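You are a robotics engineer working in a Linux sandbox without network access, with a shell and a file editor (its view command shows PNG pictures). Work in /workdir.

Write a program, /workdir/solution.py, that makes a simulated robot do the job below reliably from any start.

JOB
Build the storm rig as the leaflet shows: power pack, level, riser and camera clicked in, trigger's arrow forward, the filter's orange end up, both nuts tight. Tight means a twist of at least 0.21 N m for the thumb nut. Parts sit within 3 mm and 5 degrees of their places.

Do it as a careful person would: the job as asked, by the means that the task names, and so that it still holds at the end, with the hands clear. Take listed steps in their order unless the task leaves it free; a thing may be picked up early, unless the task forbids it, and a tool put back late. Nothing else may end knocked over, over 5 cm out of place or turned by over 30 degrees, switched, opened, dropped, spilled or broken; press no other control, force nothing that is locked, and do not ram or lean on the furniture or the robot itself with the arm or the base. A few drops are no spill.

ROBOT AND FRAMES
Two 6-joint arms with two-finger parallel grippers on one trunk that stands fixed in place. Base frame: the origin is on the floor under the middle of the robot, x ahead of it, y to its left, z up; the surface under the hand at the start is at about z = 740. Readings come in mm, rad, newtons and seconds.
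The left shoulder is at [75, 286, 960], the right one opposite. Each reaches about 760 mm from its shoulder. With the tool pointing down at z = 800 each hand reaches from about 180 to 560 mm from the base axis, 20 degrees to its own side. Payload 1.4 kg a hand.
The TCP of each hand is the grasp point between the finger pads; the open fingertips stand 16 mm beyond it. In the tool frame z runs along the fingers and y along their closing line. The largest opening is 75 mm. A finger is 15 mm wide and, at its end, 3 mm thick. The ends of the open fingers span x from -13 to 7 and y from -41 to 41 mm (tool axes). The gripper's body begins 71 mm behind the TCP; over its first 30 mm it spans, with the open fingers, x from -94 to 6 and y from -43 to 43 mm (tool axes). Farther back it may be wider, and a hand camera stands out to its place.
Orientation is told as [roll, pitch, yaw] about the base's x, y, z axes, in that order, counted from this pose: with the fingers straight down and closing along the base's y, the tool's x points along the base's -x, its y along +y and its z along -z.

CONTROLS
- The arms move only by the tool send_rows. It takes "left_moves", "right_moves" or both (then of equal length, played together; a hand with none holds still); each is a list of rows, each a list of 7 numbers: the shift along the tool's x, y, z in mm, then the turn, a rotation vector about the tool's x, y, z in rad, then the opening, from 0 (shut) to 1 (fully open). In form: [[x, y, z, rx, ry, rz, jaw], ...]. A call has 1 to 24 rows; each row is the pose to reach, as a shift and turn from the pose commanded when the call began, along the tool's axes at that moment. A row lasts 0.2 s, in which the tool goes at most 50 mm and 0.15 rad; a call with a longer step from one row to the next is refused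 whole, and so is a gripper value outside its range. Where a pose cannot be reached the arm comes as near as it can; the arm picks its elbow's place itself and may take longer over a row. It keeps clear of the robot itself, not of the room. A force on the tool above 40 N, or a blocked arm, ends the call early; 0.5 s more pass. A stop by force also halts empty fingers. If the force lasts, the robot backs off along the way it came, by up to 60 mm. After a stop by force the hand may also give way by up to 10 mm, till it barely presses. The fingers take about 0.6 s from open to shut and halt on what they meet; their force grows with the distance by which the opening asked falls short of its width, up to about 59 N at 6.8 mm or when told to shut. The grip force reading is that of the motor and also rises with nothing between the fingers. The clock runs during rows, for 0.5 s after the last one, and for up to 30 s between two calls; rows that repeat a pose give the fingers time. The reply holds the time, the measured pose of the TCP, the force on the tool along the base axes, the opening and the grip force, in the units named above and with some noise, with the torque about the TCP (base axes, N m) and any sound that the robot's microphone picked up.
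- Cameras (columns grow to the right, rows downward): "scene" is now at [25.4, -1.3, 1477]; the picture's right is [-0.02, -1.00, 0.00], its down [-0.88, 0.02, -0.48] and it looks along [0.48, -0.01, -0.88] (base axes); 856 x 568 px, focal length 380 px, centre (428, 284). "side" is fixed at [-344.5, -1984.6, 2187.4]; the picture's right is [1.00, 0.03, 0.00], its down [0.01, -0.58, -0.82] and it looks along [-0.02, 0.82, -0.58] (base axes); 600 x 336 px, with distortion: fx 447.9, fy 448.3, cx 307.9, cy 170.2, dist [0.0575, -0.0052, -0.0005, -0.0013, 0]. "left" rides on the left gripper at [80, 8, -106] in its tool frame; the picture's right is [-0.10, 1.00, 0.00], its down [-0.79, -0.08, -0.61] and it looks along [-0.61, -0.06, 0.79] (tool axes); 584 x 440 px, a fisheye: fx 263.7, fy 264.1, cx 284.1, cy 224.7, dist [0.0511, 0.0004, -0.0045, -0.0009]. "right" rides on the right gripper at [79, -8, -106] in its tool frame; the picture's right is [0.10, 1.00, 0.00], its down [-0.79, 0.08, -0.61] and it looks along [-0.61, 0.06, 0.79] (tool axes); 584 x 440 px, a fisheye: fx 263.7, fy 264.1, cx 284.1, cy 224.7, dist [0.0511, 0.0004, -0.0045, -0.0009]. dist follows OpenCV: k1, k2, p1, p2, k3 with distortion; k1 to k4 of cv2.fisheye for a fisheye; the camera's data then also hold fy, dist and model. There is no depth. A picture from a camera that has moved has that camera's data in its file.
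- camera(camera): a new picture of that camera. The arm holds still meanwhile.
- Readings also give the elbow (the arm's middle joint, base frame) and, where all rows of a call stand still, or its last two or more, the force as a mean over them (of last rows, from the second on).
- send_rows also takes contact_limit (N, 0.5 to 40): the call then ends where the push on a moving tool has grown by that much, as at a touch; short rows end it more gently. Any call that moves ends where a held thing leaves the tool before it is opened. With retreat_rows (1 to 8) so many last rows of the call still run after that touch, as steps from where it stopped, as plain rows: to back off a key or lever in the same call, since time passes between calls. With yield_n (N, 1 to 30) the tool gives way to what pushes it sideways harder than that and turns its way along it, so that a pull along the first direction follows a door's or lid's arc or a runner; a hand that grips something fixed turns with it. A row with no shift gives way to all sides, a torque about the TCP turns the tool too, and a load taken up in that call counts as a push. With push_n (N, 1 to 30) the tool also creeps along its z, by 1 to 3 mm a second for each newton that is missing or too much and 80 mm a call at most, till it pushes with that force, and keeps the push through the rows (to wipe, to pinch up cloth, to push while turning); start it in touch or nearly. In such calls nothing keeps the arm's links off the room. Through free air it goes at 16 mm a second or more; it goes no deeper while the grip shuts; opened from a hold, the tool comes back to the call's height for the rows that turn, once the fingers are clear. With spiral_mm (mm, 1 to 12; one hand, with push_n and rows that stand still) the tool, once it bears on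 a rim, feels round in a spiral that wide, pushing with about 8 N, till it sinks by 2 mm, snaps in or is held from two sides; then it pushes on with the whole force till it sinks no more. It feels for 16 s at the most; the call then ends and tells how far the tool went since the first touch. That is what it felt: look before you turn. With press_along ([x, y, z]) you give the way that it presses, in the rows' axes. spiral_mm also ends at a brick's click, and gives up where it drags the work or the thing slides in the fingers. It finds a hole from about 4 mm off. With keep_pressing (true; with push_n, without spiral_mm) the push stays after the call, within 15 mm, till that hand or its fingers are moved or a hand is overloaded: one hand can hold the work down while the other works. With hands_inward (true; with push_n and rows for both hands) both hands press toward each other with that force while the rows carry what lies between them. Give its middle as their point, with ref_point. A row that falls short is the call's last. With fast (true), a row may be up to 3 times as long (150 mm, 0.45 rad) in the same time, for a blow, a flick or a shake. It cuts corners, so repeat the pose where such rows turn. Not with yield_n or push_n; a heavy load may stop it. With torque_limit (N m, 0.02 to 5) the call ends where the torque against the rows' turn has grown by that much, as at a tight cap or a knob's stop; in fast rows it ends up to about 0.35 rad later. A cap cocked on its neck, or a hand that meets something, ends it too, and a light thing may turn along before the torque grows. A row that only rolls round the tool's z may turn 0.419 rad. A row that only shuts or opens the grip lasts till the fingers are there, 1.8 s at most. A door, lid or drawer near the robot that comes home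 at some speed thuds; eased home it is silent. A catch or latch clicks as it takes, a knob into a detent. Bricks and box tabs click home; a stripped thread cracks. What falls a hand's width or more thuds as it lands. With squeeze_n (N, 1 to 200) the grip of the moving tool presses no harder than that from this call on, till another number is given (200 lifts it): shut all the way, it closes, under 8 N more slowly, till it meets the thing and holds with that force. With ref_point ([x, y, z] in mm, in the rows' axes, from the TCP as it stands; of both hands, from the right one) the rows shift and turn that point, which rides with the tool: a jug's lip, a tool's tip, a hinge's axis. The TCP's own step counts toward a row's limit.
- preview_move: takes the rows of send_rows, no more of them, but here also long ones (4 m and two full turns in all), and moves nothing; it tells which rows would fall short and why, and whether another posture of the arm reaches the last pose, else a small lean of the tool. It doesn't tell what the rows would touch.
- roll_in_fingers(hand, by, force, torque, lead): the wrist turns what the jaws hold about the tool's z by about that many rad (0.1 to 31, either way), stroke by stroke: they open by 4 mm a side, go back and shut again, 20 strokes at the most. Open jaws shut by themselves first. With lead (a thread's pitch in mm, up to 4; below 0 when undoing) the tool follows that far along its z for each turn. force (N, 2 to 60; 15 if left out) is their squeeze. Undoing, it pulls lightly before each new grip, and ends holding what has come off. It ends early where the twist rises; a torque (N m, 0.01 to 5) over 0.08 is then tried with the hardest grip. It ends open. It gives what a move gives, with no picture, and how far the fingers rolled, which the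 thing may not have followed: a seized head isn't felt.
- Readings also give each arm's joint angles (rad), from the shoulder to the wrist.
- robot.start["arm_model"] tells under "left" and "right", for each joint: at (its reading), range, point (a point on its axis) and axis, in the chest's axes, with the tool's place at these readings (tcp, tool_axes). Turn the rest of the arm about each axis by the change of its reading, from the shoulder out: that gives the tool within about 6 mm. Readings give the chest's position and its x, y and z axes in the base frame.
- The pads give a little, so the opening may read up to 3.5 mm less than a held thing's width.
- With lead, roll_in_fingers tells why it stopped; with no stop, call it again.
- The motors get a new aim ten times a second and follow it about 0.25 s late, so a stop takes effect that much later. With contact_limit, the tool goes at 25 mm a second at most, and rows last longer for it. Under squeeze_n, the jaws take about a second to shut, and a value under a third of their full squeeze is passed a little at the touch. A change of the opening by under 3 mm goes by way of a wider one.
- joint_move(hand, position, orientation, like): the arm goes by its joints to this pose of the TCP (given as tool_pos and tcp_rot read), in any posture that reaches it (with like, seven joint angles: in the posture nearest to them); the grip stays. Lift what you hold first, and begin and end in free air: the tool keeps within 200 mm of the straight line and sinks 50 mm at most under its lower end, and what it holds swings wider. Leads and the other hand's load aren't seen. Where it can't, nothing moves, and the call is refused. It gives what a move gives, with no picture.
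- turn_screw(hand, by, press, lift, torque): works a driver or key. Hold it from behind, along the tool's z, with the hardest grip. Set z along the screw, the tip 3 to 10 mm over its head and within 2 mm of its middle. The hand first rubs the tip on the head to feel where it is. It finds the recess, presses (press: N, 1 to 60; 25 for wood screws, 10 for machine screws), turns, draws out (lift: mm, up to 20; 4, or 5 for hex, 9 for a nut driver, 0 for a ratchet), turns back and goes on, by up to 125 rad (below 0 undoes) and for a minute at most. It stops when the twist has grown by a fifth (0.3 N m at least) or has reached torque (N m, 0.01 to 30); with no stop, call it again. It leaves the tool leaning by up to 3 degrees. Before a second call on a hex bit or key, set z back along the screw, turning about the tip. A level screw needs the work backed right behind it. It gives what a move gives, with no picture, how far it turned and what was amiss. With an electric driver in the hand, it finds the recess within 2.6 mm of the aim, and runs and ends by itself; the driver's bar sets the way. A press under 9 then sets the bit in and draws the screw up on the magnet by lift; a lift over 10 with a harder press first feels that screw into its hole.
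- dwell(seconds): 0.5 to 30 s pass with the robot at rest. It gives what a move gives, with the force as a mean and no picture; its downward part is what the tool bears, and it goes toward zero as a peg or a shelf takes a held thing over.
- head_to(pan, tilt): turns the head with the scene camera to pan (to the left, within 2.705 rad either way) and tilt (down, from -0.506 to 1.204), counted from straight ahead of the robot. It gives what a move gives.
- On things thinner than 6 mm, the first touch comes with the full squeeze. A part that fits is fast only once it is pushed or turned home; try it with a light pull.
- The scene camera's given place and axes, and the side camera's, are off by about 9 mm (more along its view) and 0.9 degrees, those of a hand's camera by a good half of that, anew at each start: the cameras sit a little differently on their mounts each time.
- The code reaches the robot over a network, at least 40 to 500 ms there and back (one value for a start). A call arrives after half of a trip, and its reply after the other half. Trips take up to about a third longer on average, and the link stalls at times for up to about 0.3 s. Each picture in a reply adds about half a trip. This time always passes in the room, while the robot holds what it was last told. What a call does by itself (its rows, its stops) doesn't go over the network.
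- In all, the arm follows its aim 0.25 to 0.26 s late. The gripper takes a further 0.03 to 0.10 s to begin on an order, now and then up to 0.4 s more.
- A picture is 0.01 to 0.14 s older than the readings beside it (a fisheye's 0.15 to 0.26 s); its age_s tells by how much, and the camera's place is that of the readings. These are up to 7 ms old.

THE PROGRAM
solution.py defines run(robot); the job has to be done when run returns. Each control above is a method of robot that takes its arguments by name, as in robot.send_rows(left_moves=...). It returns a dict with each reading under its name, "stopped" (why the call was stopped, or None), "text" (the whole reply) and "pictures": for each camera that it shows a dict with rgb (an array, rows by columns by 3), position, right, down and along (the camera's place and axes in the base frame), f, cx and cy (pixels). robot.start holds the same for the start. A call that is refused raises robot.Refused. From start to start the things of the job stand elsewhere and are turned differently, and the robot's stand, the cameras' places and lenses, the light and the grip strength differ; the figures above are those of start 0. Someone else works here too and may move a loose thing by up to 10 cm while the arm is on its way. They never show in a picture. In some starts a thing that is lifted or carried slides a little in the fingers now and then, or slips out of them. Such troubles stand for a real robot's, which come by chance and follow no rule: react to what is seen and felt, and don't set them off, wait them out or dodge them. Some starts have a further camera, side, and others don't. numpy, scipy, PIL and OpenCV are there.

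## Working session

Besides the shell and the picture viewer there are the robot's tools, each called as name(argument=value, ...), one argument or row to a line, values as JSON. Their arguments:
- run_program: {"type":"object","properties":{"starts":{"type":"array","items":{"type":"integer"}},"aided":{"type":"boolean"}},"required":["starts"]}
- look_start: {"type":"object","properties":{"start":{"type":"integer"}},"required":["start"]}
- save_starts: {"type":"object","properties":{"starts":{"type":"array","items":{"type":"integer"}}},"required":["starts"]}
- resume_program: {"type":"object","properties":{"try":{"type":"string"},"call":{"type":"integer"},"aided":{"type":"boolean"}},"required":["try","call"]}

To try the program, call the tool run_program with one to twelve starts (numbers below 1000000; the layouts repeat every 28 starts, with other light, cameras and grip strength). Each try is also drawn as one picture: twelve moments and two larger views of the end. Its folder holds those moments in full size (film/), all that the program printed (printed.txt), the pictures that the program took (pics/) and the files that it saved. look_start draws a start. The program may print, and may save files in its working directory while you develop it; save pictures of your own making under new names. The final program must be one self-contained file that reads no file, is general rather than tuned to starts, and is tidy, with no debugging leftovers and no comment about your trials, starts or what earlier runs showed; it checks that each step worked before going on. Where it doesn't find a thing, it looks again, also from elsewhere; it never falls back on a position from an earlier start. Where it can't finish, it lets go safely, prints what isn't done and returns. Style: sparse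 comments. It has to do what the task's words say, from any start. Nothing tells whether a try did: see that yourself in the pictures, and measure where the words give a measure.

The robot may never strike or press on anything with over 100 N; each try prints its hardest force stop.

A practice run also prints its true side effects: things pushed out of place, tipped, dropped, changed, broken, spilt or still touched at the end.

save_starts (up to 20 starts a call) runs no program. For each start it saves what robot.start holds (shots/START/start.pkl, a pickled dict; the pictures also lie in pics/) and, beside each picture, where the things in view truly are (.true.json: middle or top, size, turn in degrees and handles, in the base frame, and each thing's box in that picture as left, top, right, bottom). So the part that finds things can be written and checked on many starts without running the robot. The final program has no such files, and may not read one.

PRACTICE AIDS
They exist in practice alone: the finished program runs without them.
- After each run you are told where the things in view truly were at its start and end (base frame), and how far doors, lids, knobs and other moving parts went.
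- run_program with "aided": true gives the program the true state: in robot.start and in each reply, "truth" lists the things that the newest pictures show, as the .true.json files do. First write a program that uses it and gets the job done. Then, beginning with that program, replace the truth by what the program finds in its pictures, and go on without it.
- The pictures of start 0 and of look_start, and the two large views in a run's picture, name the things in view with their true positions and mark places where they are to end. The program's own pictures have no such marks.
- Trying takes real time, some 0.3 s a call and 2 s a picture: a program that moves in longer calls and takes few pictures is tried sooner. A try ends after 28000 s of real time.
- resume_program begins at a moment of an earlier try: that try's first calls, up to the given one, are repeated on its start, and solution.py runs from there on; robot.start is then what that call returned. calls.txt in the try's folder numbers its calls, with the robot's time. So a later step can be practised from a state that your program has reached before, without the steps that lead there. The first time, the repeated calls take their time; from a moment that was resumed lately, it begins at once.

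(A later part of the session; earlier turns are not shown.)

```bash
cd /workdir && cat src/g_plan.py
```

```text
# ---------------------------------------------------------------- planning

Way = namedtuple('Way', 'cost arm grip')
Meeting = namedtuple('Meeting', 'cost give take hold T')
Ghost = namedtuple('Ghost', 'shape number')
BACK_OFF, NUT_BACK_OFF, HOVER, CRUISE, HANDS_APART = 55.0, 28.0, 10.0, 18.0, 6.0


def open_for(grip, play=9.0):
    return min(FULL_OPENING, grip.width + 2 * play)


@lru_cache(None)
def usable_grips(kind):
    """The grips at which the hand touches the part with its pads alone."""
    def free(grip, opening, backs, least):
        balls = hand_balls(opening)
        X = apply(backed(grip.T, np.array(backs)), balls[:, :3])
        return (kind.shape.distance(X.reshape(-1, 3)).reshape(len(backs), -1) - balls[:, 3]).min() > least
    return [g for g in kind.grips if free(g, g.width + 1, [0], 0) and free(g, open_for(g), range(0, 60, 8), 1.5)]


def distances(layout, X, r, horizon=45.0):
    """From balls at X (..., 3) to the table and to a layout: {thing: (pose, doubt)}."""
    shape, r = X.shape[:-1], np.broadcast_to(r, X.shape[:-1]).ravel()
    X = X.reshape(-1, 3)
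    d = np.full(len(X), horizon)
    for thing, (T, doubt) in layout.items():
        s = thing.shape
        local = (X - T[:3, 3]) @ T[:3, :3]
        outside = np.maximum(s.lo - local, local - s.hi)
        near = np.flatnonzero(np.maximum(np.maximum(outside[:, 0], outside[:, 1]), outside[:, 2]) - r - doubt < d)
        if len(near):
            d[near] = np.minimum(d[near], s.distance(local[near]) - r[near] - doubt)
    return d.reshape(shape)


def arm_balls(arm, q, opening, load=()):
    """Places (n, m, 3) and radii of the balls that fill the hand, its load, the wrist and the forearm."""
    upper, fore, wrist, tool = arm.kin.frames(q)
    hand = np.vstack([hand_balls(opening), np.c_[np.reshape(load, (-1, 3)), np.zeros(len(load))]])
    groups = ((tool, hand), (wrist, WRIST_BALLS), (fore, FOREARM_BALLS))
    X = np.concatenate([apply(T, B[:, :3]) for T, B in groups], 1)
    return X, np.concatenate([B[:, 3] for _, B in groups]), len(hand), (upper[:, :3, 3], fore[:, :3, 3])


def body(arm, q, opening):
    """An arm as a layout."""
    links = UPPER_BALLS, FOREARM_BALLS, WRIST_BALLS, hand_balls(opening)
    return {Ghost(Balls(balls), 0): place for balls, place in zip(links, zip(arm.kin.frames(q), (20, 20, 15, 0)))}


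def clearance(arm, q, opening, layout, load=()):
    """How far the arm stays from things and from the table, and whether it keeps off the robot."""
    X, r, hand, upper_arm = arm_balls(arm, q, opening, load)
    things, table = distances(layout, X, r).min(1), (X[..., 2] - r).min(1) - TABLE
    own = [SHELF.distance(X.reshape(-1, 3)).reshape(X.shape[:2]) - r - 9,
           segment_distance(X, (-60, 0, 800), (-60, 0, 1600)) - r - 60,
           segment_distance(X[:, :hand], *upper_arm) - r[:hand] - 38]
    own += [segment_distance(X[:, :hand + 1], (60, y, 860), (60, y, 958)) - r[:hand + 1] - 72 for y in (-300, 300)]
    return things, table, np.min([d.min(1) for d in own], 0)


def grip_costs(arm, grip, kind, T, layout, offsets, play=9.0, margin=1.0, back=BACK_OFF):
    """For each twin of a part at T: the cost of holding it by `grip`, also when it is moved by `offsets`."""
    tools = kind.twins @ grip.T
    backs = backed(tools[:, None], back * np.array([0.35, 0.7, 1]))
    carried = pose(offsets) @ tools[:, None]
    q = arm.kin.joints(T @ np.concatenate([carried, pose(offsets[0]) @ backs], 1))
    room = joint_room(q).min(1)
    costs, fit = np.full(len(tools), np.inf), np.flatnonzero(room > 0.045 * margin)
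    if len(fit):
        things, table, own = (d.reshape(len(fit), -1).min(1)
                              for d in clearance(arm, q[fit].reshape(-1, 6), open_for(grip, play), layout))
        cost = grip.cost + 2 * np.clip(1 - room[fit] / 0.35, 0, 1) ** 2 + 3 * np.clip(1 - things / 14, 0, 1) ** 2
        costs[fit] = np.where(np.min([things, table, own], 0) > 5 * margin - 3.5, cost, np.inf)
    return costs


def lift_offsets(kind):
    return np.outer([0, 0.5, 1], (kind.lift + HOVER) * EZ)


def seat_offsets(kind):
    start = kind.entry + HOVER * unit(kind.entry)
    return np.array([kind.drop * EZ, (kind.drop * EZ + start) / 2, start, start + 10 * EZ])


def pick_costs(arm, grip, kind, T, layout, margin=1.0):
    return grip_costs(arm, grip, kind, T, layout, lift_offsets(kind) @ T[:3, :3], 9.0, margin)


def seat_costs(arm, grip, kind, T, layout, margin=1.0):
    back = NUT_BACK_OFF if kind is NUT else BACK_OFF
    return grip_costs(arm, grip, kind, T, layout, seat_offsets(kind), 4.0, margin, back)


def ways(costs, arms, kind, T, layout, fine=False):
    """The cost of each (arm, grip) that works at T."""
    found = {(arm, grip): costs(arm, grip, kind, T, layout).min()
             for arm in arms for grip in usable_grips(kind) if grip.fine or not fine}
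    return {key: cost for key, cost in found.items() if np.isfinite(cost)}


def padded(layout, extra):
    return {thing: (T, doubt + extra) for thing, (T, doubt) in layout.items()}


def can_pick(arms, kind, T, layout):
    """Whether a part at T can be taken with some room to spare."""
    return any(np.isfinite(pick_costs(arm, grip, kind, T, padded(layout, 7)).min())
               for grip in sorted(usable_grips(kind), key=lambda grip: grip.cost) for arm in arms)


def roomy(arm, tools, opening, layout):
    """Which of many tool poses the arm can take, and what their lack of room costs."""
    q, balls = arm.kin.joints(tools), hand_balls(opening)
    lowest = (tools[:, 2, :3] @ balls[:, :3].T - balls[:, 3]).min(1) + tools[:, 2, 3]
    index = np.flatnonzero((joint_room(q) > 0.06) & (lowest > TABLE + 2))[:1500]
    things, table, own = clearance(arm, q[index], opening, layout)
    cost = 3 * np.clip(1 - things / 20, 0, 1) ** 2 + 2 * np.clip(1 - joint_room(q[index]) / 0.35, 0, 1) ** 2
    free = np.min([things, table, own], 0) > 2
    return index[free], cost[free]


def pinches(kind, grip, slack=7):
    """Whether both fingertips would bear on the part, and nothing else of the hand."""
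    def gaps(opening):
        balls = hand_balls(opening)
        return kind.shape.distance(apply(grip.T, balls[:, :3])) - balls[:, 3], balls
    inside, balls = gaps(grip.width - 4)
    pads = [(inside < 0) & (balls[:, 2] > -10) & (side * balls[:, 1] > 0) for side in (-1, 1)]
    return (min(pad.sum() for pad in pads) > 2 and gaps(grip.width + slack)[0].min() > 0
            and gaps(open_for(grip))[0].min() > 2)


@lru_cache(None)
def any_grips(kind, count=3000):
    """Grips from all sides, each across one of the part's solids."""
    shape, rng, grips = kind.shape, np.random.default_rng(0), []
    sizes = np.sort(shape.halves, 1)[:, 1:].prod(1)
    for i in rng.choice(len(sizes), count, p=sizes / sizes.sum()):
        half, axis = shape.halves[i], rng.integers(3)
        point = rng.uniform(-half, half) * (np.arange(3) != axis) * (EZ if shape.radii[i] and axis < 2 else 1)
        T = (inv(shape.to_blocks[i]) @ spin(2, rng.uniform(-PI, PI) * (shape.radii[i] > 0))
             @ pose(point, np.roll(np.eye(3), axis - 1, 0)) @ spin(2, PI * rng.integers(2)) @ spin(1, rng.uniform(-PI, PI)))
        grip = Grip(backed(T, 8), 2 * half[axis], False, 4 + (0.01 + 0.2 * kind.mass) * norm(T[:3, 3] - shape.middle))
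        if grip.width < 68 and pinches(kind, grip, 1.5):
            grips.append(grip)
    return grips


def odd_ways(arms, kind, T, layout, rng, count=30000):
    """Like `ways`, with grips from any side and a little askew, for a part that is hard to get at."""
    bases, found = usable_grips(kind) + any_grips(kind), {}
    base = rng.integers(len(bases), size=count)
    wobble = rng.uniform(-1, 1, (count, 6)) * rng.uniform(size=(count, 1)) ** 0.5
    tools = backed(backed(rng.choice(kind.twins, count) @ np.array([grip.T for grip in bases])[base], -8)
                   @ twist(wobble * (8, 0, 4, 0.15, 0.35, 0.2)), 8)
    extra = np.maximum(4, [grip.cost for grip in bases])[base] + 1.5 * norm(wobble[:, [0, 3, 5]])
    for arm in arms:
        index, cost = roomy(arm, T @ tools, min(open_for(grip) for grip in kind.grips), layout)
        grips = (Grip(tools[i], bases[base[i]].width, False, extra[i]) for i in index[np.argsort(cost + extra[index])])
        for grip in itertools.islice((grip for grip in grips if pinches(kind, grip)), 60):
            found[arm, grip] = pick_costs(arm, grip, kind, T, layout).min()
    return {key: cost for key, cost in found.items() if np.isfinite(cost)}


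def best_way(first, second):
    both = [Way(first[key] + second[key], *key) for key in first if key in second]
    return min(both, key=lambda way: way.cost, default=None)


def reach_costs(kind, keys, poses, offsets):
    """A quick bound from reach alone: the cost (poses, keys) of each (arm, grip)."""
    costs = np.empty((len(poses), len(keys)))
    for i, (arm, grip) in enumerate(keys):
        tools = pose(offsets[[0, -1]])[:, None] @ kind.twins[::2 if kind.round else 1] @ grip.T
        room = joint_room(arm.kin.joints(poses[:, None, None] @ tools)).min(1).max(1)
        costs[:, i] = np.where(room > 0.05, grip.cost + 2 * np.clip(1 - room / 0.35, 0, 1) ** 2, np.inf)
    return costs


def without(layout, *things):
    return {t: place for t, place in layout.items() if isinstance(t, Ghost) or not any(map(t.rides_on, things))}


def footprint(shape):
    points = shape.skin[np.unique(np.round(shape.skin[:, :2] / 16), axis=0, return_index=True)[1]]
    return points * (1, 1, 0)


def flat_distances(layout, X):
    """From points to the outlines of things, as seen from above."""
    d = np.full(X.shape[:-1], np.inf)
    for thing, (T, doubt) in layout.items():
        x, y, _ = T[:3, np.abs(T[2, :3]).argmin()]
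        axes = spin(2, np.arctan2(y, x))[:3, :2]
        own, local = apply(T, thing.shape.skin) @ axes, X @ axes
        outside = np.maximum(own.min(0) - local, local - own.max(0))
        d = np.minimum(d, norm(np.maximum(outside, 0)) + np.minimum(outside.max(-1), 0) - doubt)
    return d


def fall_risk(X, layout, table):
    """How badly a part would land if it slipped at these points."""
    beyond = np.maximum(table[0] - X[..., :2], X[..., :2] - table[1]).max(-1)
    return (X[..., 2] - TABLE) / 50 + 3 * (flat_distances(layout, X) < 15) + np.clip(12 + beyond / 5, 0, 25)


def free_spots(kind, layout, table, rng, count=250):
    """Poses on the table with room around them, and how much."""
    x, y = rng.uniform(np.maximum(table[0], (200, -800)), np.minimum(table[1], (620, 800)), (int(count * (8 + kind.shape.reach / 5)), 2)).T
    poses = standing(x, y, rng.uniform(-PI, PI, len(x)))
    X = apply(poses, footprint(kind.shape))
    inside = np.minimum(X[..., :2] - table[0], table[1] - X[..., :2]).min((1, 2))
    room = np.minimum(flat_distances(layout, X).min(1), np.minimum(inside, X[..., 0].min(1) - 190) + 5)
    keep = np.flatnonzero(room > 15)[:count]
    return poses[keep], room[keep]


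def stopover(kind, first, second, layout, later, table, rng):
    """A spot that one of the `first` ways can serve, and one of the `second` can take from with `later` in place."""
    layouts = padded(layout, 2), padded({**layout, **later}, 2)
    spots, room = free_spots(kind, layouts[1], table, rng)
    if not (first and second and len(spots)):
        return None, None
    sides = [sorted(found, key=found.get)[:14] for found in (first, second)]
    bounds = [reach_costs(kind, keys, spots, lift_offsets(kind)) + [found[key] for key in keys]
              for found, keys in zip((first, second), sides)]
    extra = 2 * np.clip(1 - room / 60, 0, 1)
    bound = bounds[0].min(1) + bounds[1].min(1) + extra
    best = np.inf, None, None
    for i in np.argsort(bound)[:40]:
        if bound[i] >= best[0] - 0.5:
            break
        put, take = (best_way(found, {key: pick_costs(*key, kind, spots[i], things).min()
                                      for key in (keys[j] for j in np.argsort(b[i])[:4])})
                     for found, keys, b, things in zip((first, second), sides, bounds, layouts))
        if put.cost + take.cost + extra[i] < best[0]:
            best = put.cost + take.cost + extra[i], put._replace(cost=put.cost + take.cost), spots[i]
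    return best[1:]


def sets_upright(kind, grip):
    balls = hand_balls(open_for(grip))
    return kind not in RACKED and grip.T[2, 2] < -0.85 and (apply(grip.T, balls[:, :3])[:, 2] - balls[:, 3]).min() > 2.5


def hand_gap(give, take):
    """How far two hands stay apart while one closes in on a part and the other then leaves it."""
    def between(staying, moving):
        near, far = Balls(hand_balls(staying.width)), hand_balls(open_for(moving))
        X = apply(inv(staying.T) @ backed(moving.T, np.array([0, 10, 25, BACK_OFF])), far[:, :3])
        return (near.distance(X.reshape(-1, 3)).reshape(4, -1) - far[:, 3]).min()
    return min(between(give, take), between(take, give))


def meeting(kind, first, second, layout, table, rng, count=3000):
    """How one of the `first` ways can pass a part to one of the `second` in the air; None if none can."""
    poses = pose(rng.uniform((250, -220, TABLE + 60), (520, 220, TABLE + 320), (count, 3)),
                 Rotation.from_quat(rng.normal(size=(count, 4))).as_matrix())
    risk, poses = 0.4 * fall_risk(poses[:, :3, 3], layout, table), poses @ pose(-kind.shape.middle)
    layout = padded(layout, 12)
    pairs = [(first[a] + second[b], a, b, twin) for a in first for b in second if a[0] is not b[0]
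             for twin in kind.twins[rng.permutation(len(kind.twins))[:6]]]
    found, tried = [], 0
    for k in np.argsort([pair[0] + rng.uniform(0, 4) for pair in pairs])[:1500]:
        cost, (giver, give), (taker, take), twin = pairs[k]
        hold = replace(take, T=twin @ take.T)
        apart = hand_gap(give, hold)
        if apart < HANDS_APART:
            continue
        q, p = (arm.kin.joints(poses[:, None] @ backed(grip.T, np.array([0, 0.5, 1]) * BACK_OFF))
                for arm, grip in ((giver, give), (taker, hold)))
        room = np.minimum(joint_room(q), joint_room(p)).min(1)
        costs = cost + 20 / apart + np.where(room > 0.12, risk + 3 * np.clip(1 - room / 0.4, 0, 1) ** 2, np.inf)
        load = apply(inv(give.T), kind.shape.skin)
        for i in np.argsort(costs)[:min(12, np.isfinite(costs).sum())]:
            mine = clearance(giver, q[i], open_for(give), {**layout, **body(taker, p[i, 0], take.width)}, load)
            yours = clearance(taker, p[i], open_for(take), {**layout, **body(giver, q[i, 0], give.width)})
            if (np.min([mine, yours], (0, 2)) > (HANDS_APART - 2, 20, 10)).all():
                found.append(Meeting(costs[i], Way(costs[i], giver, give), Way(0, taker, take), hold.T, poses[i]))
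                break
        tried += 1
        if len(found) >= 8 or tried >= 60:
            break
    return min(found, key=lambda plan: plan.cost, default=None)


def drag_plan(arms, kind, T, layout, rng, count=20000):
    """How shut fingertips can draw a flat part to where it can be picked up: the way, and the shift."""
    heading, lean, roll = rng.uniform((-PI, 0, -PI), (PI, 1.15, PI), (count, 3)).T
    tools = pose(kind.top) @ spin(2, heading) @ spin(1, lean) @ TOOL_DOWN @ spin(2, roll) @ pose(-FINGER[0, 0] * EZ)
    shifts = [length * np.array([np.cos(a), np.sin(a), 0]) for length in (50, 80, 120, 160) for a in np.arange(0, 6.2, 0.3)]
    hooks = sorted((cost + lean[i], k, i) for k, arm in enumerate(arms) for i, cost in zip(*roomy(arm, T @ tools, 0, layout)))
    for shift in shifts:
        path = pose(np.outer(np.linspace(0, 1, 9), shift)) @ T
        if (flat_distances(layout, apply(path[1:], footprint(kind.shape))).min() > 8
                and can_pick(arms, kind, path[-1], layout)):
            for cost, k, i in hooks[:30]:
                poses = np.concatenate([path @ tools[i], raised(path[[0, -1]], 25) @ tools[i]])
                if len(roomy(arms[k], poses, 0, layout)[0]) == len(poses):
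                    return Way(cost, arms[k], Grip(tools[i], 0, False, cost)), shift
    return None, None


def joint_line(arm, a, b, step=9.0):
    ends = arm.told(np.array([a, b]))
    length = norm(ends[0, :3, 3] - ends[1, :3, 3]) + 150 * norm(b - a)
    return np.linspace(a, b, int(length / step) + 2)


def waypoints(arm, ends, count, rng):
    """Joint readings through which a way between two ends may lead."""
    A, B = arm.kin.frames(ends)[3]
    lifted = [raised(backed(T, back), height)
              for T in (A, B) for back, height in ((0, 12), (0, 30), (0, 70), (0, 130), (50, 0), (90, 40))]
    mixed = ends[0] + rng.uniform(-0.15, 1.15, (count, 1)) * (ends[1] - ends[0])
    level = arm.kin.frames(mixed)[3]
    level[:, :2, 3] += rng.normal(size=(count, 2)) * 50
    level[:, 2, 3] = rng.uniform(min(A[2, 3], B[2, 3]), max(A[2, 3], B[2, 3]) + 40, count)
    mixed += rng.normal(size=(count, 6)) * 0.25 - rng.uniform(size=(count, 1)) * (0, 0.7, 0.3, -0.5, 0, 0)
    nodes = np.vstack([arm.kin.joints(np.vstack([lifted, level])), mixed])
    return nodes[joint_room(nodes) > 0.03]


def route(arm, goal, opening, layout, load, floor, risk, rng):
    """Joint readings that lead the arm to `goal`, closely spaced, and the room at each; None if there is no way."""
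    ends = np.array([arm.q, goal])
    tips = arm.kin.frames(ends)[3]

    def rooms(q):
        things, table, own = clearance(arm, q, opening, layout, load)
        return np.stack([things, table + TABLE - floor, own + CRUISE], 1)
    at_ends = rooms(ends)

    def fits(q):
        away = norm(arm.kin.frames(q)[3][:, None, :3, 3] - tips[:, :3, 3])
        needed = np.minimum(CRUISE, (at_ends - 1.5 + np.maximum(away - 10, 0)[..., None] * (0.25, 0.5, 0.25)).min(1))
        return (rooms(q) >= needed).all(1)

    for count in (50, 130, 300) if len(load) else (0, 40, 160)[:2 if floor > TABLE else 3]:
        nodes = waypoints(arm, ends, count, rng)
        nodes = np.vstack([ends, nodes[fits(nodes)] if len(nodes) else nodes])
        scaled, edges = nodes * (1, 1, 0.8, 0.5, 0.5, 0.4) + 1e-9 * rng.normal(size=nodes.shape), np.triu_indices(len(nodes), 1)
        lengths = norm(scaled[:, None] - scaled) + 0.05
        if len(load):
            X = apply(arm.kin.frames((nodes[:, None] + nodes) / 2)[3], load.mean(0))
            risks = risk(X)
            halves = norm(X - np.diagonal(X).T) * (risks + np.diagonal(risks)) / 600
            lengths += halves + halves.T
        passed, lengths = set(), np.triu(lengths, 1)
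        for _ in range(40 + count):
            before = dijkstra(lengths, False, 1, True)[1]
            if before[0] < 0:
                break
            chain = [0]
            while chain[-1] != 1:
                chain.append(before[chain[-1]])
            for a, b in {tuple(sorted(edge)) for edge in itertools.pairwise(chain)} - passed:
                blocked = np.flatnonzero(~fits(q := joint_line(arm, nodes[a], nodes[b])))
                if len(blocked):
                    spot = scaled[a] + (scaled[b] - scaled[a]) * blocked[len(blocked) // 2] / (len(q) - 1)
                    near = segment_distance(spot, scaled[edges[0]], scaled[edges[1]])[:, 0]
                    lengths[edges] *= 1 + np.clip(1 - near / 0.3, 0, 1)
                    lengths[a, b] = np.inf
                    break
                passed.add((a, b))
            else:
                path = np.vstack([joint_line(arm, nodes[a], nodes[b], 4.0)[1:] for a, b in itertools.pairwise(chain)])
                return path, (rooms(path)[:, :2] + (0, floor - TABLE)).min(1)
    return None


def steps_of(kind):
    return [step for step, (what, _, _) in enumerate(STEPS) if what is kind]


def place_on_plate(step):
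    _, under, at = STEPS[step]
    return pose(at) if under is None else place_on_plate(under) @ pose(at)


def lane(arm, T):
    """A layout that keeps the table free between an arm and a part."""
    line = np.array([60, -300 * arm.side, TABLE]) - T[:3, 3]
    return {Ghost(Shape([box(GREY, (-80, 300), 220, (0, 1))], 50), -1): (standing(*T[:2, 3], np.arctan2(line[1], line[0])), 0)}


def rig_before(step, plate):
    """The layout of the parts that sit on the plate when a step comes."""
    return {Ghost(STEPS[s][0].shape, s): (plate @ place_on_plate(s), 1.0) for s in range(step)}


def slide(A, B, steps):
    """Poses on the table that lead from A to B."""
    s = np.linspace(0, 1, steps)
    x, y, z = (A[:3, 3] + np.outer(s, B[:3, 3] - A[:3, 3])).T
    return standing(x, y, yaw_of(A) + s * wrap(yaw_of(B) - yaw_of(A)), z)


def plate_way(arms, path, layout):
    found = [Way(max(grip_costs(arm, grip, PLATE, T, layout, np.array([0 * EZ, 8 * EZ]))[0] for T in path), arm, grip)
             for arm in arms for grip in usable_grips(PLATE)
             if joint_room(arm.kin.joints(path @ grip.T)).min() > 0.1]
    return min((way for way in found if np.isfinite(way.cost)), key=lambda way: way.cost, default=None)


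def wrist_play(arm, seats):
    """Over how many rad the hand can turn a nut at each of these seats, if it can bring one there."""
    tools = pose(seat_offsets(NUT)[[0, -1]])[:, None] @ NUT.twins @ usable_grips(NUT)[0].T
    free = (joint_room(arm.kin.joints(seats[:, None, None] @ tools)) > 0.08).sum(-1)
    return free[:, 0] * (free[:, 1] > 1) * NUT.period


def pairing_cost(picks, seats):
    """The least total cost of taking like parts to their seats. Each entry holds the costs (..., keys)."""
    return np.min([sum((a + b).min(-1) for a, b in zip(order, seats)) for order in itertools.permutations(picks)], 0)


def reach_bound(arms, poses, layout):
    """For each pose of the plate: what reach alone adds to the cost of the later steps."""
    cost = 0
    for kind in (HOLDER, TRIGGER, *FILTERS, POST, ROOF):
        keys = [(arm, grip) for arm in arms for grip in usable_grips(kind) if grip.fine]
        seats = [reach_costs(kind, keys, poses @ place_on_plate(step), seat_offsets(kind)) for step in steps_of(kind)]
        picks = [np.minimum(reach_costs(kind, keys, part.T[None], lift_offsets(kind)), 50 if part.parent else 2.5)
                 for part in layout if part.kind is kind]
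        cost = cost + pairing_cost(picks, seats)
    return cost


def racked_cost(arms, T, layout):
    """The cost of the parts that go from their stands to the plate at T, since they cannot be set down on the way."""
    cost, fixed = 0, {thing: place for thing, place in layout.items() if thing.parent or not thing.kind.grips}
    for kind in (*FILTERS, POST):
        keys = [(arm, grip) for arm in arms for grip in usable_grips(kind)]
        picks = [ways(pick_costs, arms, kind, part.T, without(fixed, part)) for part in layout if part.kind is kind]
        seats = [ways(seat_costs, arms, kind, T @ place_on_plate(step), rig_before(step, T)) for step in steps_of(kind)]
        cost += pairing_cost(*([np.array([found.get(key, 25) for key in keys]) for found in side] for side in (picks, seats)))
    return cost


def plate_plan(arms, plate, layout, table, shiftable):
    """Where the plate should lie for the hands to reach every seat, and which parts lie in its way."""
    here, yaws = plate.T, np.radians([-135, -120, -105, -90, -75, -60, -45])
    x, y, yaw = grid(np.arange(max(table[0][0] + 95, 300), 470, 20), np.arange(-420, 161, 20), [*yaws, yaw_of(here)]).T
    poses = np.vstack([here[None], standing(x, y, yaw)])
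    play = np.min([np.max([wrist_play(arm, poses @ place_on_plate(step)) for arm in arms], 0) for step in steps_of(NUT)], 0)
    poses, play = poses[play > 1.9], play[play > 1.9]
    paths = np.array([slide(here, T, 9) for T in poses])
    moved = norm((poses - here).reshape(-1, 16)) > 0
    cost = (moved + norm(poses[:, :3, 3] - here[:3, 3]) / 250 + np.abs(wrap(yaw_of(poses) - yaw_of(here)))
            + np.minimum(4, 3 * wrap(yaw_of(poses) + PI / 2) ** 2) + 2 * np.clip(3.4 - play, 0, None))
    corners = apply(poses, grid([-125, 125], [-85, 85], [0]))[..., :2]
    cost[moved & (np.minimum(corners - np.maximum(table[0], (195, -1000)), table[1] - corners).min((1, 2)) < 0)] = np.inf
    in_way = {}
    for thing, (T, doubt) in without(layout, plate).items():
        local = apply(inv(paths[:, 1:]), apply(T, footprint(thing.shape)))
        in_way[thing] = moved & ((np.abs(local[..., :2]) - (125, 85)).max(-1).min((1, 2)) < 10 + doubt)
        cost[in_way[thing]] += 1.3 + (thing.shape.reach / 60) ** 2 if thing in shiftable else np.inf
    index = np.flatnonzero(np.isfinite(cost))
    cost[index] += reach_bound(arms, poses[index], layout)
    found = []
    for i in sorted(index, key=cost.__getitem__)[:150]:
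        blockers = [thing for thing in in_way if in_way[thing][i]]
        if not moved[i] or plate_way(arms, paths[i], without(layout, plate, *blockers)):
            found.append((cost[i] + 0.7 * racked_cost(arms, poses[i], layout), poses[i], blockers))
        if len(found) >= 30 or len(found) >= 8 and min(f[0] for f in found) < cost[i] + 12:
            break
    return min(found, key=lambda f: f[0], default=(0, here, []))[1:]
```

```bash
cd /workdir && cat src/h_eyes.py src/i_hands.py
```

```text
# ---------------------------------------------------------------- seeing

Fit = namedtuple('Fit', 'M prior spread info merit')
# What gives a thing away: a colour, the heights at which it shows, and the width of that patch.
CUES = {PLATE: (YELLOW, [9], 200), ROOF: (SLATE, [3], 190), LEAFLET: (PAPER, [90, 130, 170], 250),
        RISER: (BLUE, [35], 50), NUT: (RED, [10], 28), LEVEL: (LIME, [18], 18), TRIGGER: (ORANGE, [20], 36),
        FILTER_STAND: (AMBER, [85, 95], 40), CAMERA: (BLACK, [35], 100), POST_STAND: (STEEL, [40, 70, 100, 130], 14),
        PACK: (BLACK, [22], 50), WEIGHT: (GREY, [10], 48), HOLDER: (GREY, [10, 25, 45, 65], 50)}
KIT = [*CUES, WEIGHT, NUT]
IN_STANDS = {FILTER_STAND: [(DARK_FILTER, pose((0, -20.5, 5)) @ spin(0, 0.03)), (TALL_FILTER, pose((0, 20.5, 5)) @ spin(0, 0.03))],
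             POST_STAND: [(POST, pose((-35, 0, 5))), (POST, pose((35, 0, 5)))]}
MERITS = (0.62, 0.48)
UPRIGHT = np.array([0.15, 0.002, 0.002])
ADRIFT = np.array([4, 4, 4, 0.1, 0.1, 0.1])
BETWEEN_VIEWS = np.diag(np.square([1.2, 1.2, 1.2, 0.01, 0.01, 0.01]))


def on_table(shift, turn):
    return np.r_[shift, shift, UPRIGHT, turn]


def levelled(T, z=TABLE):
    return standing(T[0, 3], T[1, 3], yaw_of(T), z)


class Eyes:
    """Keeps track of the arms and of the things on the table."""

    def __init__(self, robot):
        self.robot, self.belief, self.rng = robot, Belief(), np.random.default_rng(0)
        self.arms = [Arm(self.belief, name) for name in ('left', 'right')]
        self.neck = Frame(self.belief, np.eye(4), np.zeros(6))
        self.head = Frame(self.belief, np.eye(4), [6, 6, 9, 0.012, 0.012, 0.012], self.neck)
        self.sounds, self.whites, self.table = [], {}, np.array([[200.0, -600], [750, 350]])
        self.take(robot.start)
        for arm in self.arms:
            arm.mount = inv(arm.told(arm.q)) @ told_pose(robot.start['pictures'][arm.name])
            arm.camera = Frame(self.belief, arm.mount, [4, 4, 7, 0.007, 0.007, 0.007], arm)
        self.things = [Thing(self.belief, kind) for kind in sorted(KIT, key=KIT.index)]
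        self.plate = self.things[0]
        for stand in self.things[:]:
            for kind, local in IN_STANDS.get(stand.kind, ()):
                self.things.append(Thing(self.belief, kind))
                self.things[-1].reset(stand, local, [1.2, 0.8, 0.4, 0.02, 0.006, 0.015])
                self.things[-1].known, self.things[-1].rack = True, (stand, local)

    def take(self, reply):
        for arm in self.arms:
            turn = Rotation.from_euler('xyz', reply[arm.name + '_tcp_rot']).as_matrix()
            arm.read(pose(reply[arm.name + '_tool_pos'], turn) @ TOOL_DOWN)
            arm.opening = reply[arm.name + '_grip_width']
        return self.listen(reply)

    def listen(self, reply):
        self.sounds += re.findall(r'\w+', str(reply.get('heard', '')))
        return reply

    def clicked(self):
        return [sound for sound in self.sounds if sound in ('snap', 'pop')][-1:] == ['snap']

    def present(self):
        return [t for t in self.things if all(u.known for u in self.things if t.rides_on(u))]

    def riders(self, thing):
        return [t for t in self.things if t.rides_on(thing) and t.known or t is thing]

    # -- pictures

    def picture(self, arm=None):
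        name = arm.name if arm else 'scene'
        return self.view(self.listen(self.robot.camera(camera=name))['pictures'][name], arm)

    def view(self, picture, arm=None):
        if not arm:
            self.neck.local = told_pose(picture)
        view = View(picture, arm.camera if arm else self.head)
        for other in self.arms:
            links = UPPER_BALLS, FOREARM_BALLS, WRIST_BALLS, hand_balls(other.opening)
            for T, balls in zip(other.kin.frames(other.q), links[:0 if other is arm else 2 if other.held else 4]):
                view.block(apply(T, balls[:, :3]), balls[:, 3] + 3)
        spots = grid(*(np.linspace(40, n - 40, 34) for n in view.size))
        ground = self.ground(view, spots)
        bare = view.shows(spots) & (ground > self.table[0]).all(1) & (ground < self.table[1]).all(1)
        bare &= first_hits(self.scene(view), view.rays(spots))[1] < 0
        self.whites[arm] = view.balance(spots[bare], self.whites.get(arm, 150.0))
        return view

    @staticmethod
    def ground(view, uv):
        eye, rays = view.camera.T[:3, 3], view.rays(uv) @ view.camera.T[:3, :3].T
        return eye[:2] + rays[:, :2] * (TABLE - eye[2]) / np.minimum(rays[:, 2:], -0.01)

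    def scene(self, view, apart=()):
        to_camera = inv(view.camera.T)
        scene = [(t.shape, to_camera @ t.T) for t in self.present() if t not in apart] + [(SHELF, to_camera @ pose((7, 0, 0)))]
        for arm in self.arms:
            if arm.held or arm.camera is view.camera:
                hand = fingers(FINGER_ROOTS, arm.opening) + ([] if arm in apart else fingers(FINGER_TIPS, arm.opening))
                scene += [(shape, to_camera @ arm.T @ L) for shape, L in hand + [(GRIPPER_BODY, np.eye(4))]]
        return scene

    def match(self, view, thing):
        riders = self.riders(thing)
        return Match(view, [(t.shape, inv(thing.T) @ t.T) for t in riders], self.scene(view, riders),
                     PALE if thing.fallen else FAINT)

    # -- following what is known

    def fit(self, match, M, spread, turns=None):
        """The best fit near M. `turns` are tried about the subject's z on top of its doubt."""
        size, J = match.size(M), match.pixel_rates(M)[1]
        loose = np.sqrt(np.diag(J @ spread @ J.T).max() + size ** 2 * np.diag(spread)[3:].max())
        starts = [(M, M)]
        if turns is not None or loose > 2:
            pace = np.clip(3.5 / size, 0.06, 0.2)
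            count = int(min(2.5 * np.sqrt(spread[5, 5]), 0.5) / pace)
            found = sorted(match.search(M, spread, np.arange(-count, count + 1) * pace if turns is None else turns),
                           key=lambda item: -item[0])
            starts = []
            for score, N in found:
                if score > 0.7 * found[0][0] and all(gap(N, other)[1] > 0.5 for other, _ in starts):
                    starts.append((N, M if turns is None else pose(M[:3, 3], N[:3, :3])))
        fits = []
        for N, prior in starts[:4]:
            reach = np.clip(min(2.5 * loose, size / 6), 3, 9)
            N, share, info = match.refine(N, prior, spread, np.geomspace(reach, 2, 3 + (reach > 5)))
            fits.append(Fit(N, prior, spread, info, share * np.sqrt(match.colours(N)[1])))
        return max(fits, key=lambda fit: fit.merit, default=Fit(M, M, spread, np.zeros((6, 6)), 0.0))

    def accept(self, view, frame, fit):
        after = np.linalg.inv(np.linalg.inv(fit.spread) + fit.info)
        self.belief.correct(self.belief.relation(frame, view.camera), fit.spread, untwist(inv(fit.prior) @ fit.M), after)

    def expected(self, view, frame):
        M = inv(view.camera.T) @ frame.T
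        blur = norm(M[:3, 3]) / view.f[0]
        noise = np.r_[np.full(3, 0.1 + 0.25 * blur), np.full(3, 0.002 + 0.002 * blur)]
        return M, self.belief.spread(frame, view.camera) + np.diag(noise ** 2)

    def see_fingers(self, view, arm):
        match = Match(view, fingers(FINGER_TIPS, arm.opening), self.scene(view, [arm]))
        M, spread = self.expected(view, arm)
        fit = self.fit(match, M, spread)
        if fit.merit > 0.5:
            self.accept(view, arm, fit)

    def track(self, view, thing, learn=True, least=0.45):
        """True if the thing shows where it is expected, False if it should but doesn't, None if it is out of sight."""
        match, (M, spread) = self.match(view, thing), self.expected(view, thing)
        in_sight = match.colours(M)[0]
        if in_sight < 0.15:
            return None
        fit = self.fit(match, M, spread)
        shift = untwist(inv(M) @ fit.M)
        surprise = shift @ np.linalg.solve(spread, shift)
        if fit.merit > least and surprise < (40 if fit.merit < 0.7 else 80):
            if learn:
                self.accept(view, thing, fit)
            return True
        return False if in_sight > 0.6 else None

    def middle(self, thing):
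        return apply(thing.T, thing.shape.middle)

    def loose(self):
        return [t for t in self.things if t.known and t.parent is None]

    def look(self, arm, *subjects):
        """Follows what a hand's camera shows, the subjects each by itself. Gives the view and what was seen."""
        view, seen = self.picture(arm), {}
        away = {t: norm(self.middle(t) - view.camera.T[:3, 3]) for t in self.loose() if t.kind is not LEAFLET}
        if not arm.held:
            self.see_fingers(view, arm)
        near = sorted((t for t in away if away[t] < 330 + 2 * t.shape.reach), key=lambda t: away[t] / t.shape.reach)
        racked = [t for t in self.things if t.parent in near and t.parent.kind in IN_STANDS]
        for thing in dict.fromkeys([*near, *racked, *subjects]):
            seen[thing] = self.track(view, thing)
        for thing in near:
            in_sight = self.match(view, thing).colours(inv(view.camera.T) @ thing.T)[0]
            missed = seen[thing] is False and any(seen.values())
            if not thing.fallen and (missed or not thing.examined and in_sight > 0.7 and away[thing] < 340):
                seen[thing] = self.examine(view, thing, seen[thing])
            if seen[thing]:
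                thing.misses = 0
        return view, seen

    def examine(self, view, thing, seen):
        """Makes sure which way round a thing stands, and looks for it near by if it has been moved."""
        if thing.examined and not thing.kind.grips:
            return None
        match, spot = self.match(view, thing), self.middle(thing)[:2]
        merit = self.fit(match, *self.expected(view, thing)).merit if seen else 0.0
        if not (seen and thing.kind.round):
            seen = self.find(view, thing, max(merit + 0.04, 0.55), [spot], 4) or seen
        if not seen:
            spots = [other for other in self.likely_spots(view, thing, 8) if norm(other - spot) < 160]
            seen = any(self.find(view, thing, least, spots) for least in MERITS)
        if not seen and norm(self.middle(thing) - view.camera.T[:3, 3]) < 340:
            thing.misses += 1
            if not thing.examined or thing.misses > 1 and thing is not self.plate:
                thing.not_at.append(spot)
                thing.lose()
        thing.examined |= seen
        return seen

    # -- finding things

    def unexplained(self, view, apart=()):
        """A mask of the pixels that show the table's top or something on it that is not accounted for."""
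        uv = grid(*(np.arange(1.5, n, 4) for n in view.size))
        rays = view.rays(uv)
        free = (first_hits(self.scene(view, apart), rays, -0.5)[1] < 0) & view.shows(uv)
        return cv2.resize(np.float32(free.reshape(len(np.unique(uv[:, 0])), -1).T), tuple(view.size)) > 0.9

    def likely_spots(self, view, thing, count):
        """Places on the table where the thing's telling colour shows and nothing known accounts for it."""
        colour, heights, width = CUES[thing.kind]
        xs, ys = (np.arange(a, b, 5.0) for a, b in zip(*self.table + ((-15,), (15,))))
        uv = view.pixel(grid(heights, xs, ys)[:, [1, 2, 0]] + TABLE * EZ)
        tones = view.sample(uv, view.tones)
        sign = np.max([likeness(tones, tone(np.multiply(colour[:3], shade))) for shade in (1, colour[3])], 0)
        sign *= np.clip(norm(tones - tone(np.ones(3))) / 0.15 - 0.5, 0, 1)
        free = view.sample(uv, np.float32(self.unexplained(view, self.riders(thing))))
        if np.ptp(colour[:3]) < 0.05:
            ground = self.ground(view, uv)
            free *= ((ground > self.table[0] + 10) & (ground < self.table[1] - 10)).all(1)
        sign, free = (cv2.GaussianBlur(v.reshape(len(heights), len(xs), -1).mean(0), (0, 0), width / 16)
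                      for v in (sign * free, free))
        sign /= 0.2 + 0.8 * free
        if view.camera is not self.head:
            sign *= np.hypot(xs[:, None] - view.camera.T[0, 3], ys - view.camera.T[1, 3]) < 420
        spots = []
        while len(spots) < count and sign.max() > 0.08:
            i, j = np.unravel_index(sign.argmax(), sign.shape)
            spots.append((xs[i], ys[j]))
            cv2.circle(sign, (int(j), int(i)), int(5 + width / 10), 0, -1)
        return spots

    def scan(self, view, match, T, doubt, alike):
        """The best fit about the pose T, turned any way unless it looks alike from all sides."""
        M, seen = inv(view.camera.T) @ T, adjoint(inv(T)) @ view.camera.jacobian()
        count = 1 if alike else int(2 * PI / np.clip(6 / match.size(M), 0.13, 0.26)) + 1
        spread = seen @ self.belief.P @ seen.T + np.diag(np.square(doubt))
        return self.weighed(match, self.fit(match, M, spread, np.arange(count) * 2 * PI / count))

    @staticmethod
    def weighed(match, fit):
        in_sight = match.colours(fit.M)[0]
        return fit._replace(merit=fit.merit * (0.7 + 0.3 * in_sight) * (in_sight > 0.35))

    def overlaps(self, thing, T):
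        others = {other: (other.T, 0) for other in self.present() if not other.rides_on(thing)}
        return np.mean(distances(others, apply(T, thing.shape.skin), 0) < -2.5) > 0.15

    def ruled_out(self, thing, T, merit):
        return merit < 0.7 and any(norm(apply(T, thing.shape.middle)[:2] - wrong) < 20 for wrong in thing.not_at)

    def find(self, view, thing, merit, spots=None, shift=None):
        """Looks for a thing that stands upright on the table."""
        match, shift, best = self.match(view, thing), shift or 4 + thing.shape.reach / 7, None
        for spot in self.likely_spots(view, thing, 5) if spots is None else spots:
            fit = self.scan(view, match, standing(*spot, 0) @ pose(-match.middle * (1, 1, 0)),
                            [shift, shift, 0.6, 0.006, 0.006, 0.15], thing.kind.round)
            if fit.merit > merit and not self.ruled_out(thing, view.camera.T @ fit.M, fit.merit):
                best, merit = fit, fit.merit
            if merit > 0.8:
                break
        if best is None:
            return False
        thing.reset(None, levelled(view.camera.T @ best.M), on_table(40, 0.3))
        thing.known, thing.misses = True, 0
        M, spread = self.expected(view, thing)
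        N, _, info = self.match(view, thing).refine(best.M, M, spread, (2,))
        self.accept(view, thing, Fit(N, M, spread, info, merit))
        return True

    def outline_table(self, view):
        """Finds the rectangle that takes in the most of the table's colour and the least of any other."""
        xs, ys = np.arange(120, 1050, 8.0), np.arange(-1000, 800, 8.0)
        uv = view.pixel(grid(xs, ys, [TABLE]))
        off = np.abs(view.sample(uv, cv2.blur(view.tones, (3, 3))) - tone(np.ones(3)))
        gain = ((off < (0.6, 0.2, 0.2)).all(1) - 0.5) * view.sample(uv, np.float32(self.unexplained(view)))
        gain, spans = gain.reshape(len(xs), -1), [slice(None), slice(None)]
        for axis in (1, 0, 1, 0):
            total = np.cumsum(gain[spans[0]].sum(0) + 0.1 if axis else gain[:, spans[1]].sum(1) + 0.1)
            last = (total - np.minimum.accumulate(total)).argmax()
            spans[axis] = slice(total[:last + 1].argmin(), last + 1)
        if len(xs[spans[0]]) > 30 and len(ys[spans[1]]) > 60:
            self.table = np.array([xs[spans[0]][[0, -1]], ys[spans[1]][[0, -1]]]).T

    def find_missing(self, view, merits=MERITS):
        for merit in merits:
            for thing in self.things:
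                if not (thing.known or thing.fallen) and self.find(view, thing, merit):
                    thing.examined = False
                    if thing.kind is LEAFLET and view.camera is self.head:
                        self.outline_table(view)

    def survey(self):
        """Checks every thing with the head camera and looks for those that are missing."""
        view = self.picture()
        if not self.plate.known:
            self.outline_table(view)
        for thing in self.loose():
            if thing.fallen or thing.examined and not thing.kind.grips:
                continue
            if self.track(view, thing, learn=False) is False and self.find(view, thing, MERITS[0]):
                thing.examined = False
        self.find_missing(view)
        return view

    # -- finding what has fallen

    def odd_spots(self, view, thing, count):
        """Points on the table or on things, where the picture shows the thing's colours instead of theirs."""
        xs, ys = (np.arange(1.0, n, 3) for n in view.size)
        uv, eye, scene = grid(xs, ys), view.camera.T[:3, 3], self.scene(view, [thing])
        depth, owner, colours, _ = first_hits(scene, view.rays(uv), up=view.camera.T[2, :3])
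        rays = view.rays(uv) @ view.camera.T[:3, :3].T
        depth = np.minimum(depth, (TABLE - eye[2]) / np.minimum(rays[:, 2], -0.01))
        X, tones = eye + depth[:, None] * rays, view.sample(uv, view.tones).reshape(len(xs), -1, 3)
        due = tone(np.where(owner[:, None] < 0, 1.0, colours)).reshape(tones.shape)
        off = np.array([tones - np.roll(due, shift, (0, 1)) for shift in grid([-1, 0, 1], [-1, 0, 1])])
        off[..., 0] -= np.clip(off[..., 0], -0.7, 0)
        own = np.max([likeness(tones, tone(shade * colour[:3])) for colour in np.unique(thing.shape.colours, axis=0)
                      for shade in (1, colour[3])], 0)

        def amid(mask):
            return cv2.erode(np.uint8(mask.reshape(own.shape)), np.ones((3, 3)))
        fair = view.shows(uv) & ((X[:, :2] > self.table[0]) & (X[:, :2] < self.table[1])).all(1)
        fair &= owner < [shape for shape, _ in scene].index(SHELF)
        busy = norm(view.sample(uv, cv2.morphologyEx(view.tones, cv2.MORPH_GRADIENT, np.ones((3, 3))))).reshape(own.shape)
        odd = np.maximum(norm(off).min(0), 1.4 * (busy - np.median(busy)) * amid(fair & (owner < 0)))
        sign = own * np.clip(odd / 0.4 - 0.5, 0, 1) * amid(fair)
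        away = norm(X[:, :2] - self.middle(thing)[:2])
        blur = np.median(thing.shape.hi - thing.shape.lo) * view.f[0] / np.median(depth[np.argsort(away)[:50]]) / 9 + 0.5
        sign = cv2.GaussianBlur(sign, (0, 0), blur).ravel() / (1 + away / 200)
        spots = []
        while len(spots) < count and sign.max() > 0.06:
            i = sign.argmax()
            spots.append(X[i] + rays[i] / min(rays[i, 2], -0.4) * np.min(thing.shape.hi - thing.shape.lo) / 2 * (1, 1, 0))
            sign[norm(uv - uv[i]) < 8 * blur] = 0
        return spots

    def lying_poses(self, view, thing, spots):
        """The ways in which a fallen thing may lie at these spots or at its haunts: (merit, pose, rest), best first."""
        others, shift, found = self.scene(view, [thing]), 3 + thing.shape.reach / 6, []
        for spot, rest in itertools.product(spots, thing.kind.rests):
            fit = self.scan(view, Match(view, [(thing.shape, rest)], others, PALE), pose(spot),
                            [shift, shift, 3, 0.04, 0.04, 0.15], thing.kind.round and abs(rest[2, 2]) > 0.99)
            found.append((fit.merit, view.camera.T @ fit.M @ rest, rest))
        for T in thing.haunts:
            match = self.match(view, thing)
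            fit = self.weighed(match, self.fit(match, inv(view.camera.T) @ T, np.diag(ADRIFT ** 2)))
            found.append((fit.merit, view.camera.T @ fit.M, None))
        found = [(merit, T, rest) for merit, T, rest in found
                 if not (self.ruled_out(thing, T, merit) or self.overlaps(thing, T))]
        return sorted(found, key=lambda item: -item[0])

    def agree(self, sights, T, root):
        """Fits one pose to several pictures, each given as a match and the inverse of its camera's pose."""
        spread = root @ root.T
        for match, C in sights:
            fit = self.fit(match, C @ T, spread + BETWEEN_VIEWS)
            if fit.merit > 0.35:
                T, spread = inv(C) @ fit.M, np.linalg.inv(np.linalg.inv(fit.spread) + fit.info)
        fits = [self.fit(match, C @ T, BETWEEN_VIEWS) for match, C in sights]
        weights = [match.colours(fit.M)[0] + 0.05 for (match, _), fit in zip(sights, fits)]
        return np.average([fit.merit for fit in fits], weights=weights) * min(1, 0.6 + 0.3 * sum(weights)), T

    def decide(self, thing, sights, guesses):
        """Takes the guess at a fallen thing's pose that suits all the pictures best. False if none does."""
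        options = []
        for _, T, rest in guesses:
            merit, T = self.agree(sights, T, np.diag(ADRIFT))
            options.append((merit - 0.05, T, np.diag(ADRIFT / 2), False))
            if rest is not None:
                z = min((TABLE, self.plate.T[2, 3] + 9), key=lambda z: abs((T @ inv(rest))[2, 3] - z))
                root = adjoint(inv(rest)) * on_table(3, 0.08)
                merit, T = self.agree(sights, levelled(T @ inv(rest), z) @ rest, root)
                options.append((merit, levelled(T @ inv(rest), z) @ rest, root, z == TABLE and rest[2, 2] > 0.99))
        merit, T, root, upright = max(options, key=lambda option: option[0], default=(0, None, None, None))
        self.note('decide', thing.kind.name, [(round(o[0], 2), round(np.degrees(lean_of(o[1])))) for o in options])
        if merit > 0.42:
            thing.reset(None, T, root)
            thing.known, thing.examined, thing.fallen = True, True, not upright
        return thing.known


# ---------------------------------------------------------------- moving

PARKED = np.array([-1.5, -0.1, 1.8, 1.3, 1.57, 0])
ROW_MM, ROW_RAD, ROWS = 44.0, 0.13, 24


def paced(start, poses, limits):
    """Picks rows from closely spaced poses, so that the hand starts and stops gently and keeps to the limits."""
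    shift, turn = gap(np.vstack([start[None], poses[:-1]]), poses)
    steps = np.maximum(shift, turn * ROW_MM / ROW_RAD)
    gone = np.cumsum(steps)
    limits = np.minimum(limits, np.sqrt(36 + 18 * np.minimum(gone, gone[-1] - gone)))
    rows, spent = [], 0.0
    for i, cost in enumerate(steps / limits):
        if spent + cost > 1 and i:
            rows.append(poses[i - 1])
            spent = 0.0
        spent += cost
    return np.array(rows + [poses[-1]])


class Hands(Eyes):
    def other(self, arm):
        return self.arms[arm is self.arms[0]]

    def layout(self, base=None):
        """The things that no hand holds, with their doubt against `base` or the plate."""
        free = [t for t in self.present() if not any(t.rides_on(arm) for arm in self.arms)]
        return {t: (t.T, min(t.doubt(base or self.plate), 20)) for t in free}

    def obstacles(self, arm, base=None):
        other = self.other(arm)
        return {**self.layout(base), **body(other, other.q, other.opening), **({other.held: (other.held.T, 3)} if other.held else {})}

    def command(self, name, **arguments):
        try:
            return self.take(getattr(self.robot, name)(**arguments))
        except self.robot.Refused as refusal:
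            raise Setback(f'a move was refused: {refusal}')

    def play(self, arm, rows, **options):
        """Sends rows: poses in the tool's axes."""
        arm.aim = arm.aim @ rows[-1]
        rows = [[*row.tolist(), float(arm.jaw / FULL_OPENING)] for row in untwist(np.asarray(rows))]
        reply = self.command('send_rows', **{arm.name + '_moves': rows}, **options)
        if arm.held and not arm.holds():
            part, arm.held, arm.jaw = arm.held, None, FULL_OPENING
            part.lose(fallen=True)
            part.not_at.clear()
            arm.bear(0)
            raise Setback(f'the {part.kind.name} slipped out of the fingers')
        return reply

    def follow(self, arm, q, limits=ROW_MM, **options):
        """Runs along closely spaced joint readings. Gives the reply of a call that was stopped, else None."""
        poses = paced(arm.told(arm.q), arm.told(q), limits)
        poses = np.vstack([poses, poses[[-1, -1]]])
        for part in np.array_split(poses, -(-len(poses) // ROWS)):
            reply = self.play(arm, inv(arm.told(arm.q)) @ part, **options)
            if reply['stopped']:
                return reply
            shift, turn = gap(arm.told(arm.q), part[-1])
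            if shift > 25 or turn > 0.15:
                raise Setback(f'the {arm.name} arm fell short of its way')
        return None

    def straight(self, arm, T, speed=ROW_MM, **options):
        shift, turn = gap(arm.T, T)
        q = arm.kin.joints(line(arm.T, T, int(max(shift, 300 * turn)) + 1))
        if joint_room(q[-1]) < -0.01:
            raise Setback(f'the {arm.name} arm cannot reach there')
        return self.follow(arm, q, speed, **options)

    def reach(self, arm, T, within=0.6, speed=ROW_MM, **options):
        """Goes straight to T and takes up what the soft joints leave."""
        for _ in range(3):
            shift, turn = gap(arm.T, T)
            if max(shift, 120 * turn) < within:
                break
            if self.straight(arm, T, speed, **options) and gap(arm.T, T)[0] > 3:
                raise Setback(f'the {arm.name} hand met something on its way')

    def travel(self, arm, q):
        """Goes to joint readings: an empty hand high over anything that may have been moved, a load low."""
        things = self.layout()
        load = apply(inv(arm.T) @ arm.held.T, arm.held.shape.skin) if arm.held else ()
        for floor in [TABLE + 6] if arm.held else [TABLE + 95, TABLE]:
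            found = route(arm, q, max(arm.opening, arm.jaw), self.obstacles(arm), load, floor,
                          lambda X: fall_risk(X, things, self.table), self.rng)
            if found:
                if self.follow(arm, found[0], np.clip(1.1 * found[1], 10, ROW_MM)):
                    raise Setback(f'the {arm.name} arm was stopped on its way')
                return
        raise NoWay(f'there is no free way for the {arm.name} arm')

    def park(self, arm):
        if np.abs(arm.q - PARKED).max() > 0.1:
            self.travel(arm, PARKED)

    def go(self, arm, T):
        if not self.other(arm).held:
            self.park(self.other(arm))
        self.travel(arm, arm.kin.joints(T))

    def set_jaw(self, arm, opening, **options):
        arm.jaw = opening
        return self.play(arm, [np.eye(4)], **options)

    def swing_clear(self):
        """Lifts both hands over anything that may stand on the table and swings them aside."""
        for arm in self.arms:
            high = np.clip(arm.q - (0, 0.22, 0, 0, 0, 0), *(LIMITS + (0.05, -0.05)).T)
            q = np.vstack([joint_line(arm, arm.q, high, 4.0)[1:], joint_line(arm, high, PARKED, 4.0)[1:]])
            if self.follow(arm, q):
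                raise Setback(f'the {arm.name} arm met something on its way')

    def viewpoints(self, arm, point, near, far, count=160):
        """Joint readings at which the hand's camera has a free view of a point."""
        heading = np.arctan2(point[1] + 300 * arm.side, point[0] - 60)
        yaw, tilt, across, up, distance = self.rng.uniform([-1.1, -0.15, -0.4, 0.15, near],
                                                           [1.1, 0.75, 0.4, 0.5, far], (count, 5)).T
        cameras = spin(2, heading + yaw) @ spin(1, -tilt) @ TOOL_DOWN @ arm.camera.local
        rays = (cameras[:, :3, :3] @ unit(np.c_[across, -up, np.ones(count)])[..., None])[..., 0]
        cameras[:, :3, 3] = point - distance[:, None] * rays
        q = arm.kin.joints(cameras @ inv(arm.camera.local))
        sight = point + np.linspace(0.12, 0.8, 30)[:, None] * (cameras[:, None, :3, 3] - point)
        layout = {thing: (T, 0) for thing, (T, _) in self.layout().items()} | {Ghost(SHELF, 0): (np.eye(4), 12)}
        hidden = (distances(layout, sight, 0) < 5).any(1)
        things, table, own = clearance(arm, q, FULL_OPENING, self.layout())
        free = (joint_room(q) > 0.15) & (things > 22) & (table > 45) & (own > 10)
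        return q[free & ~hidden] if (free & ~hidden).any() else q[free]
```

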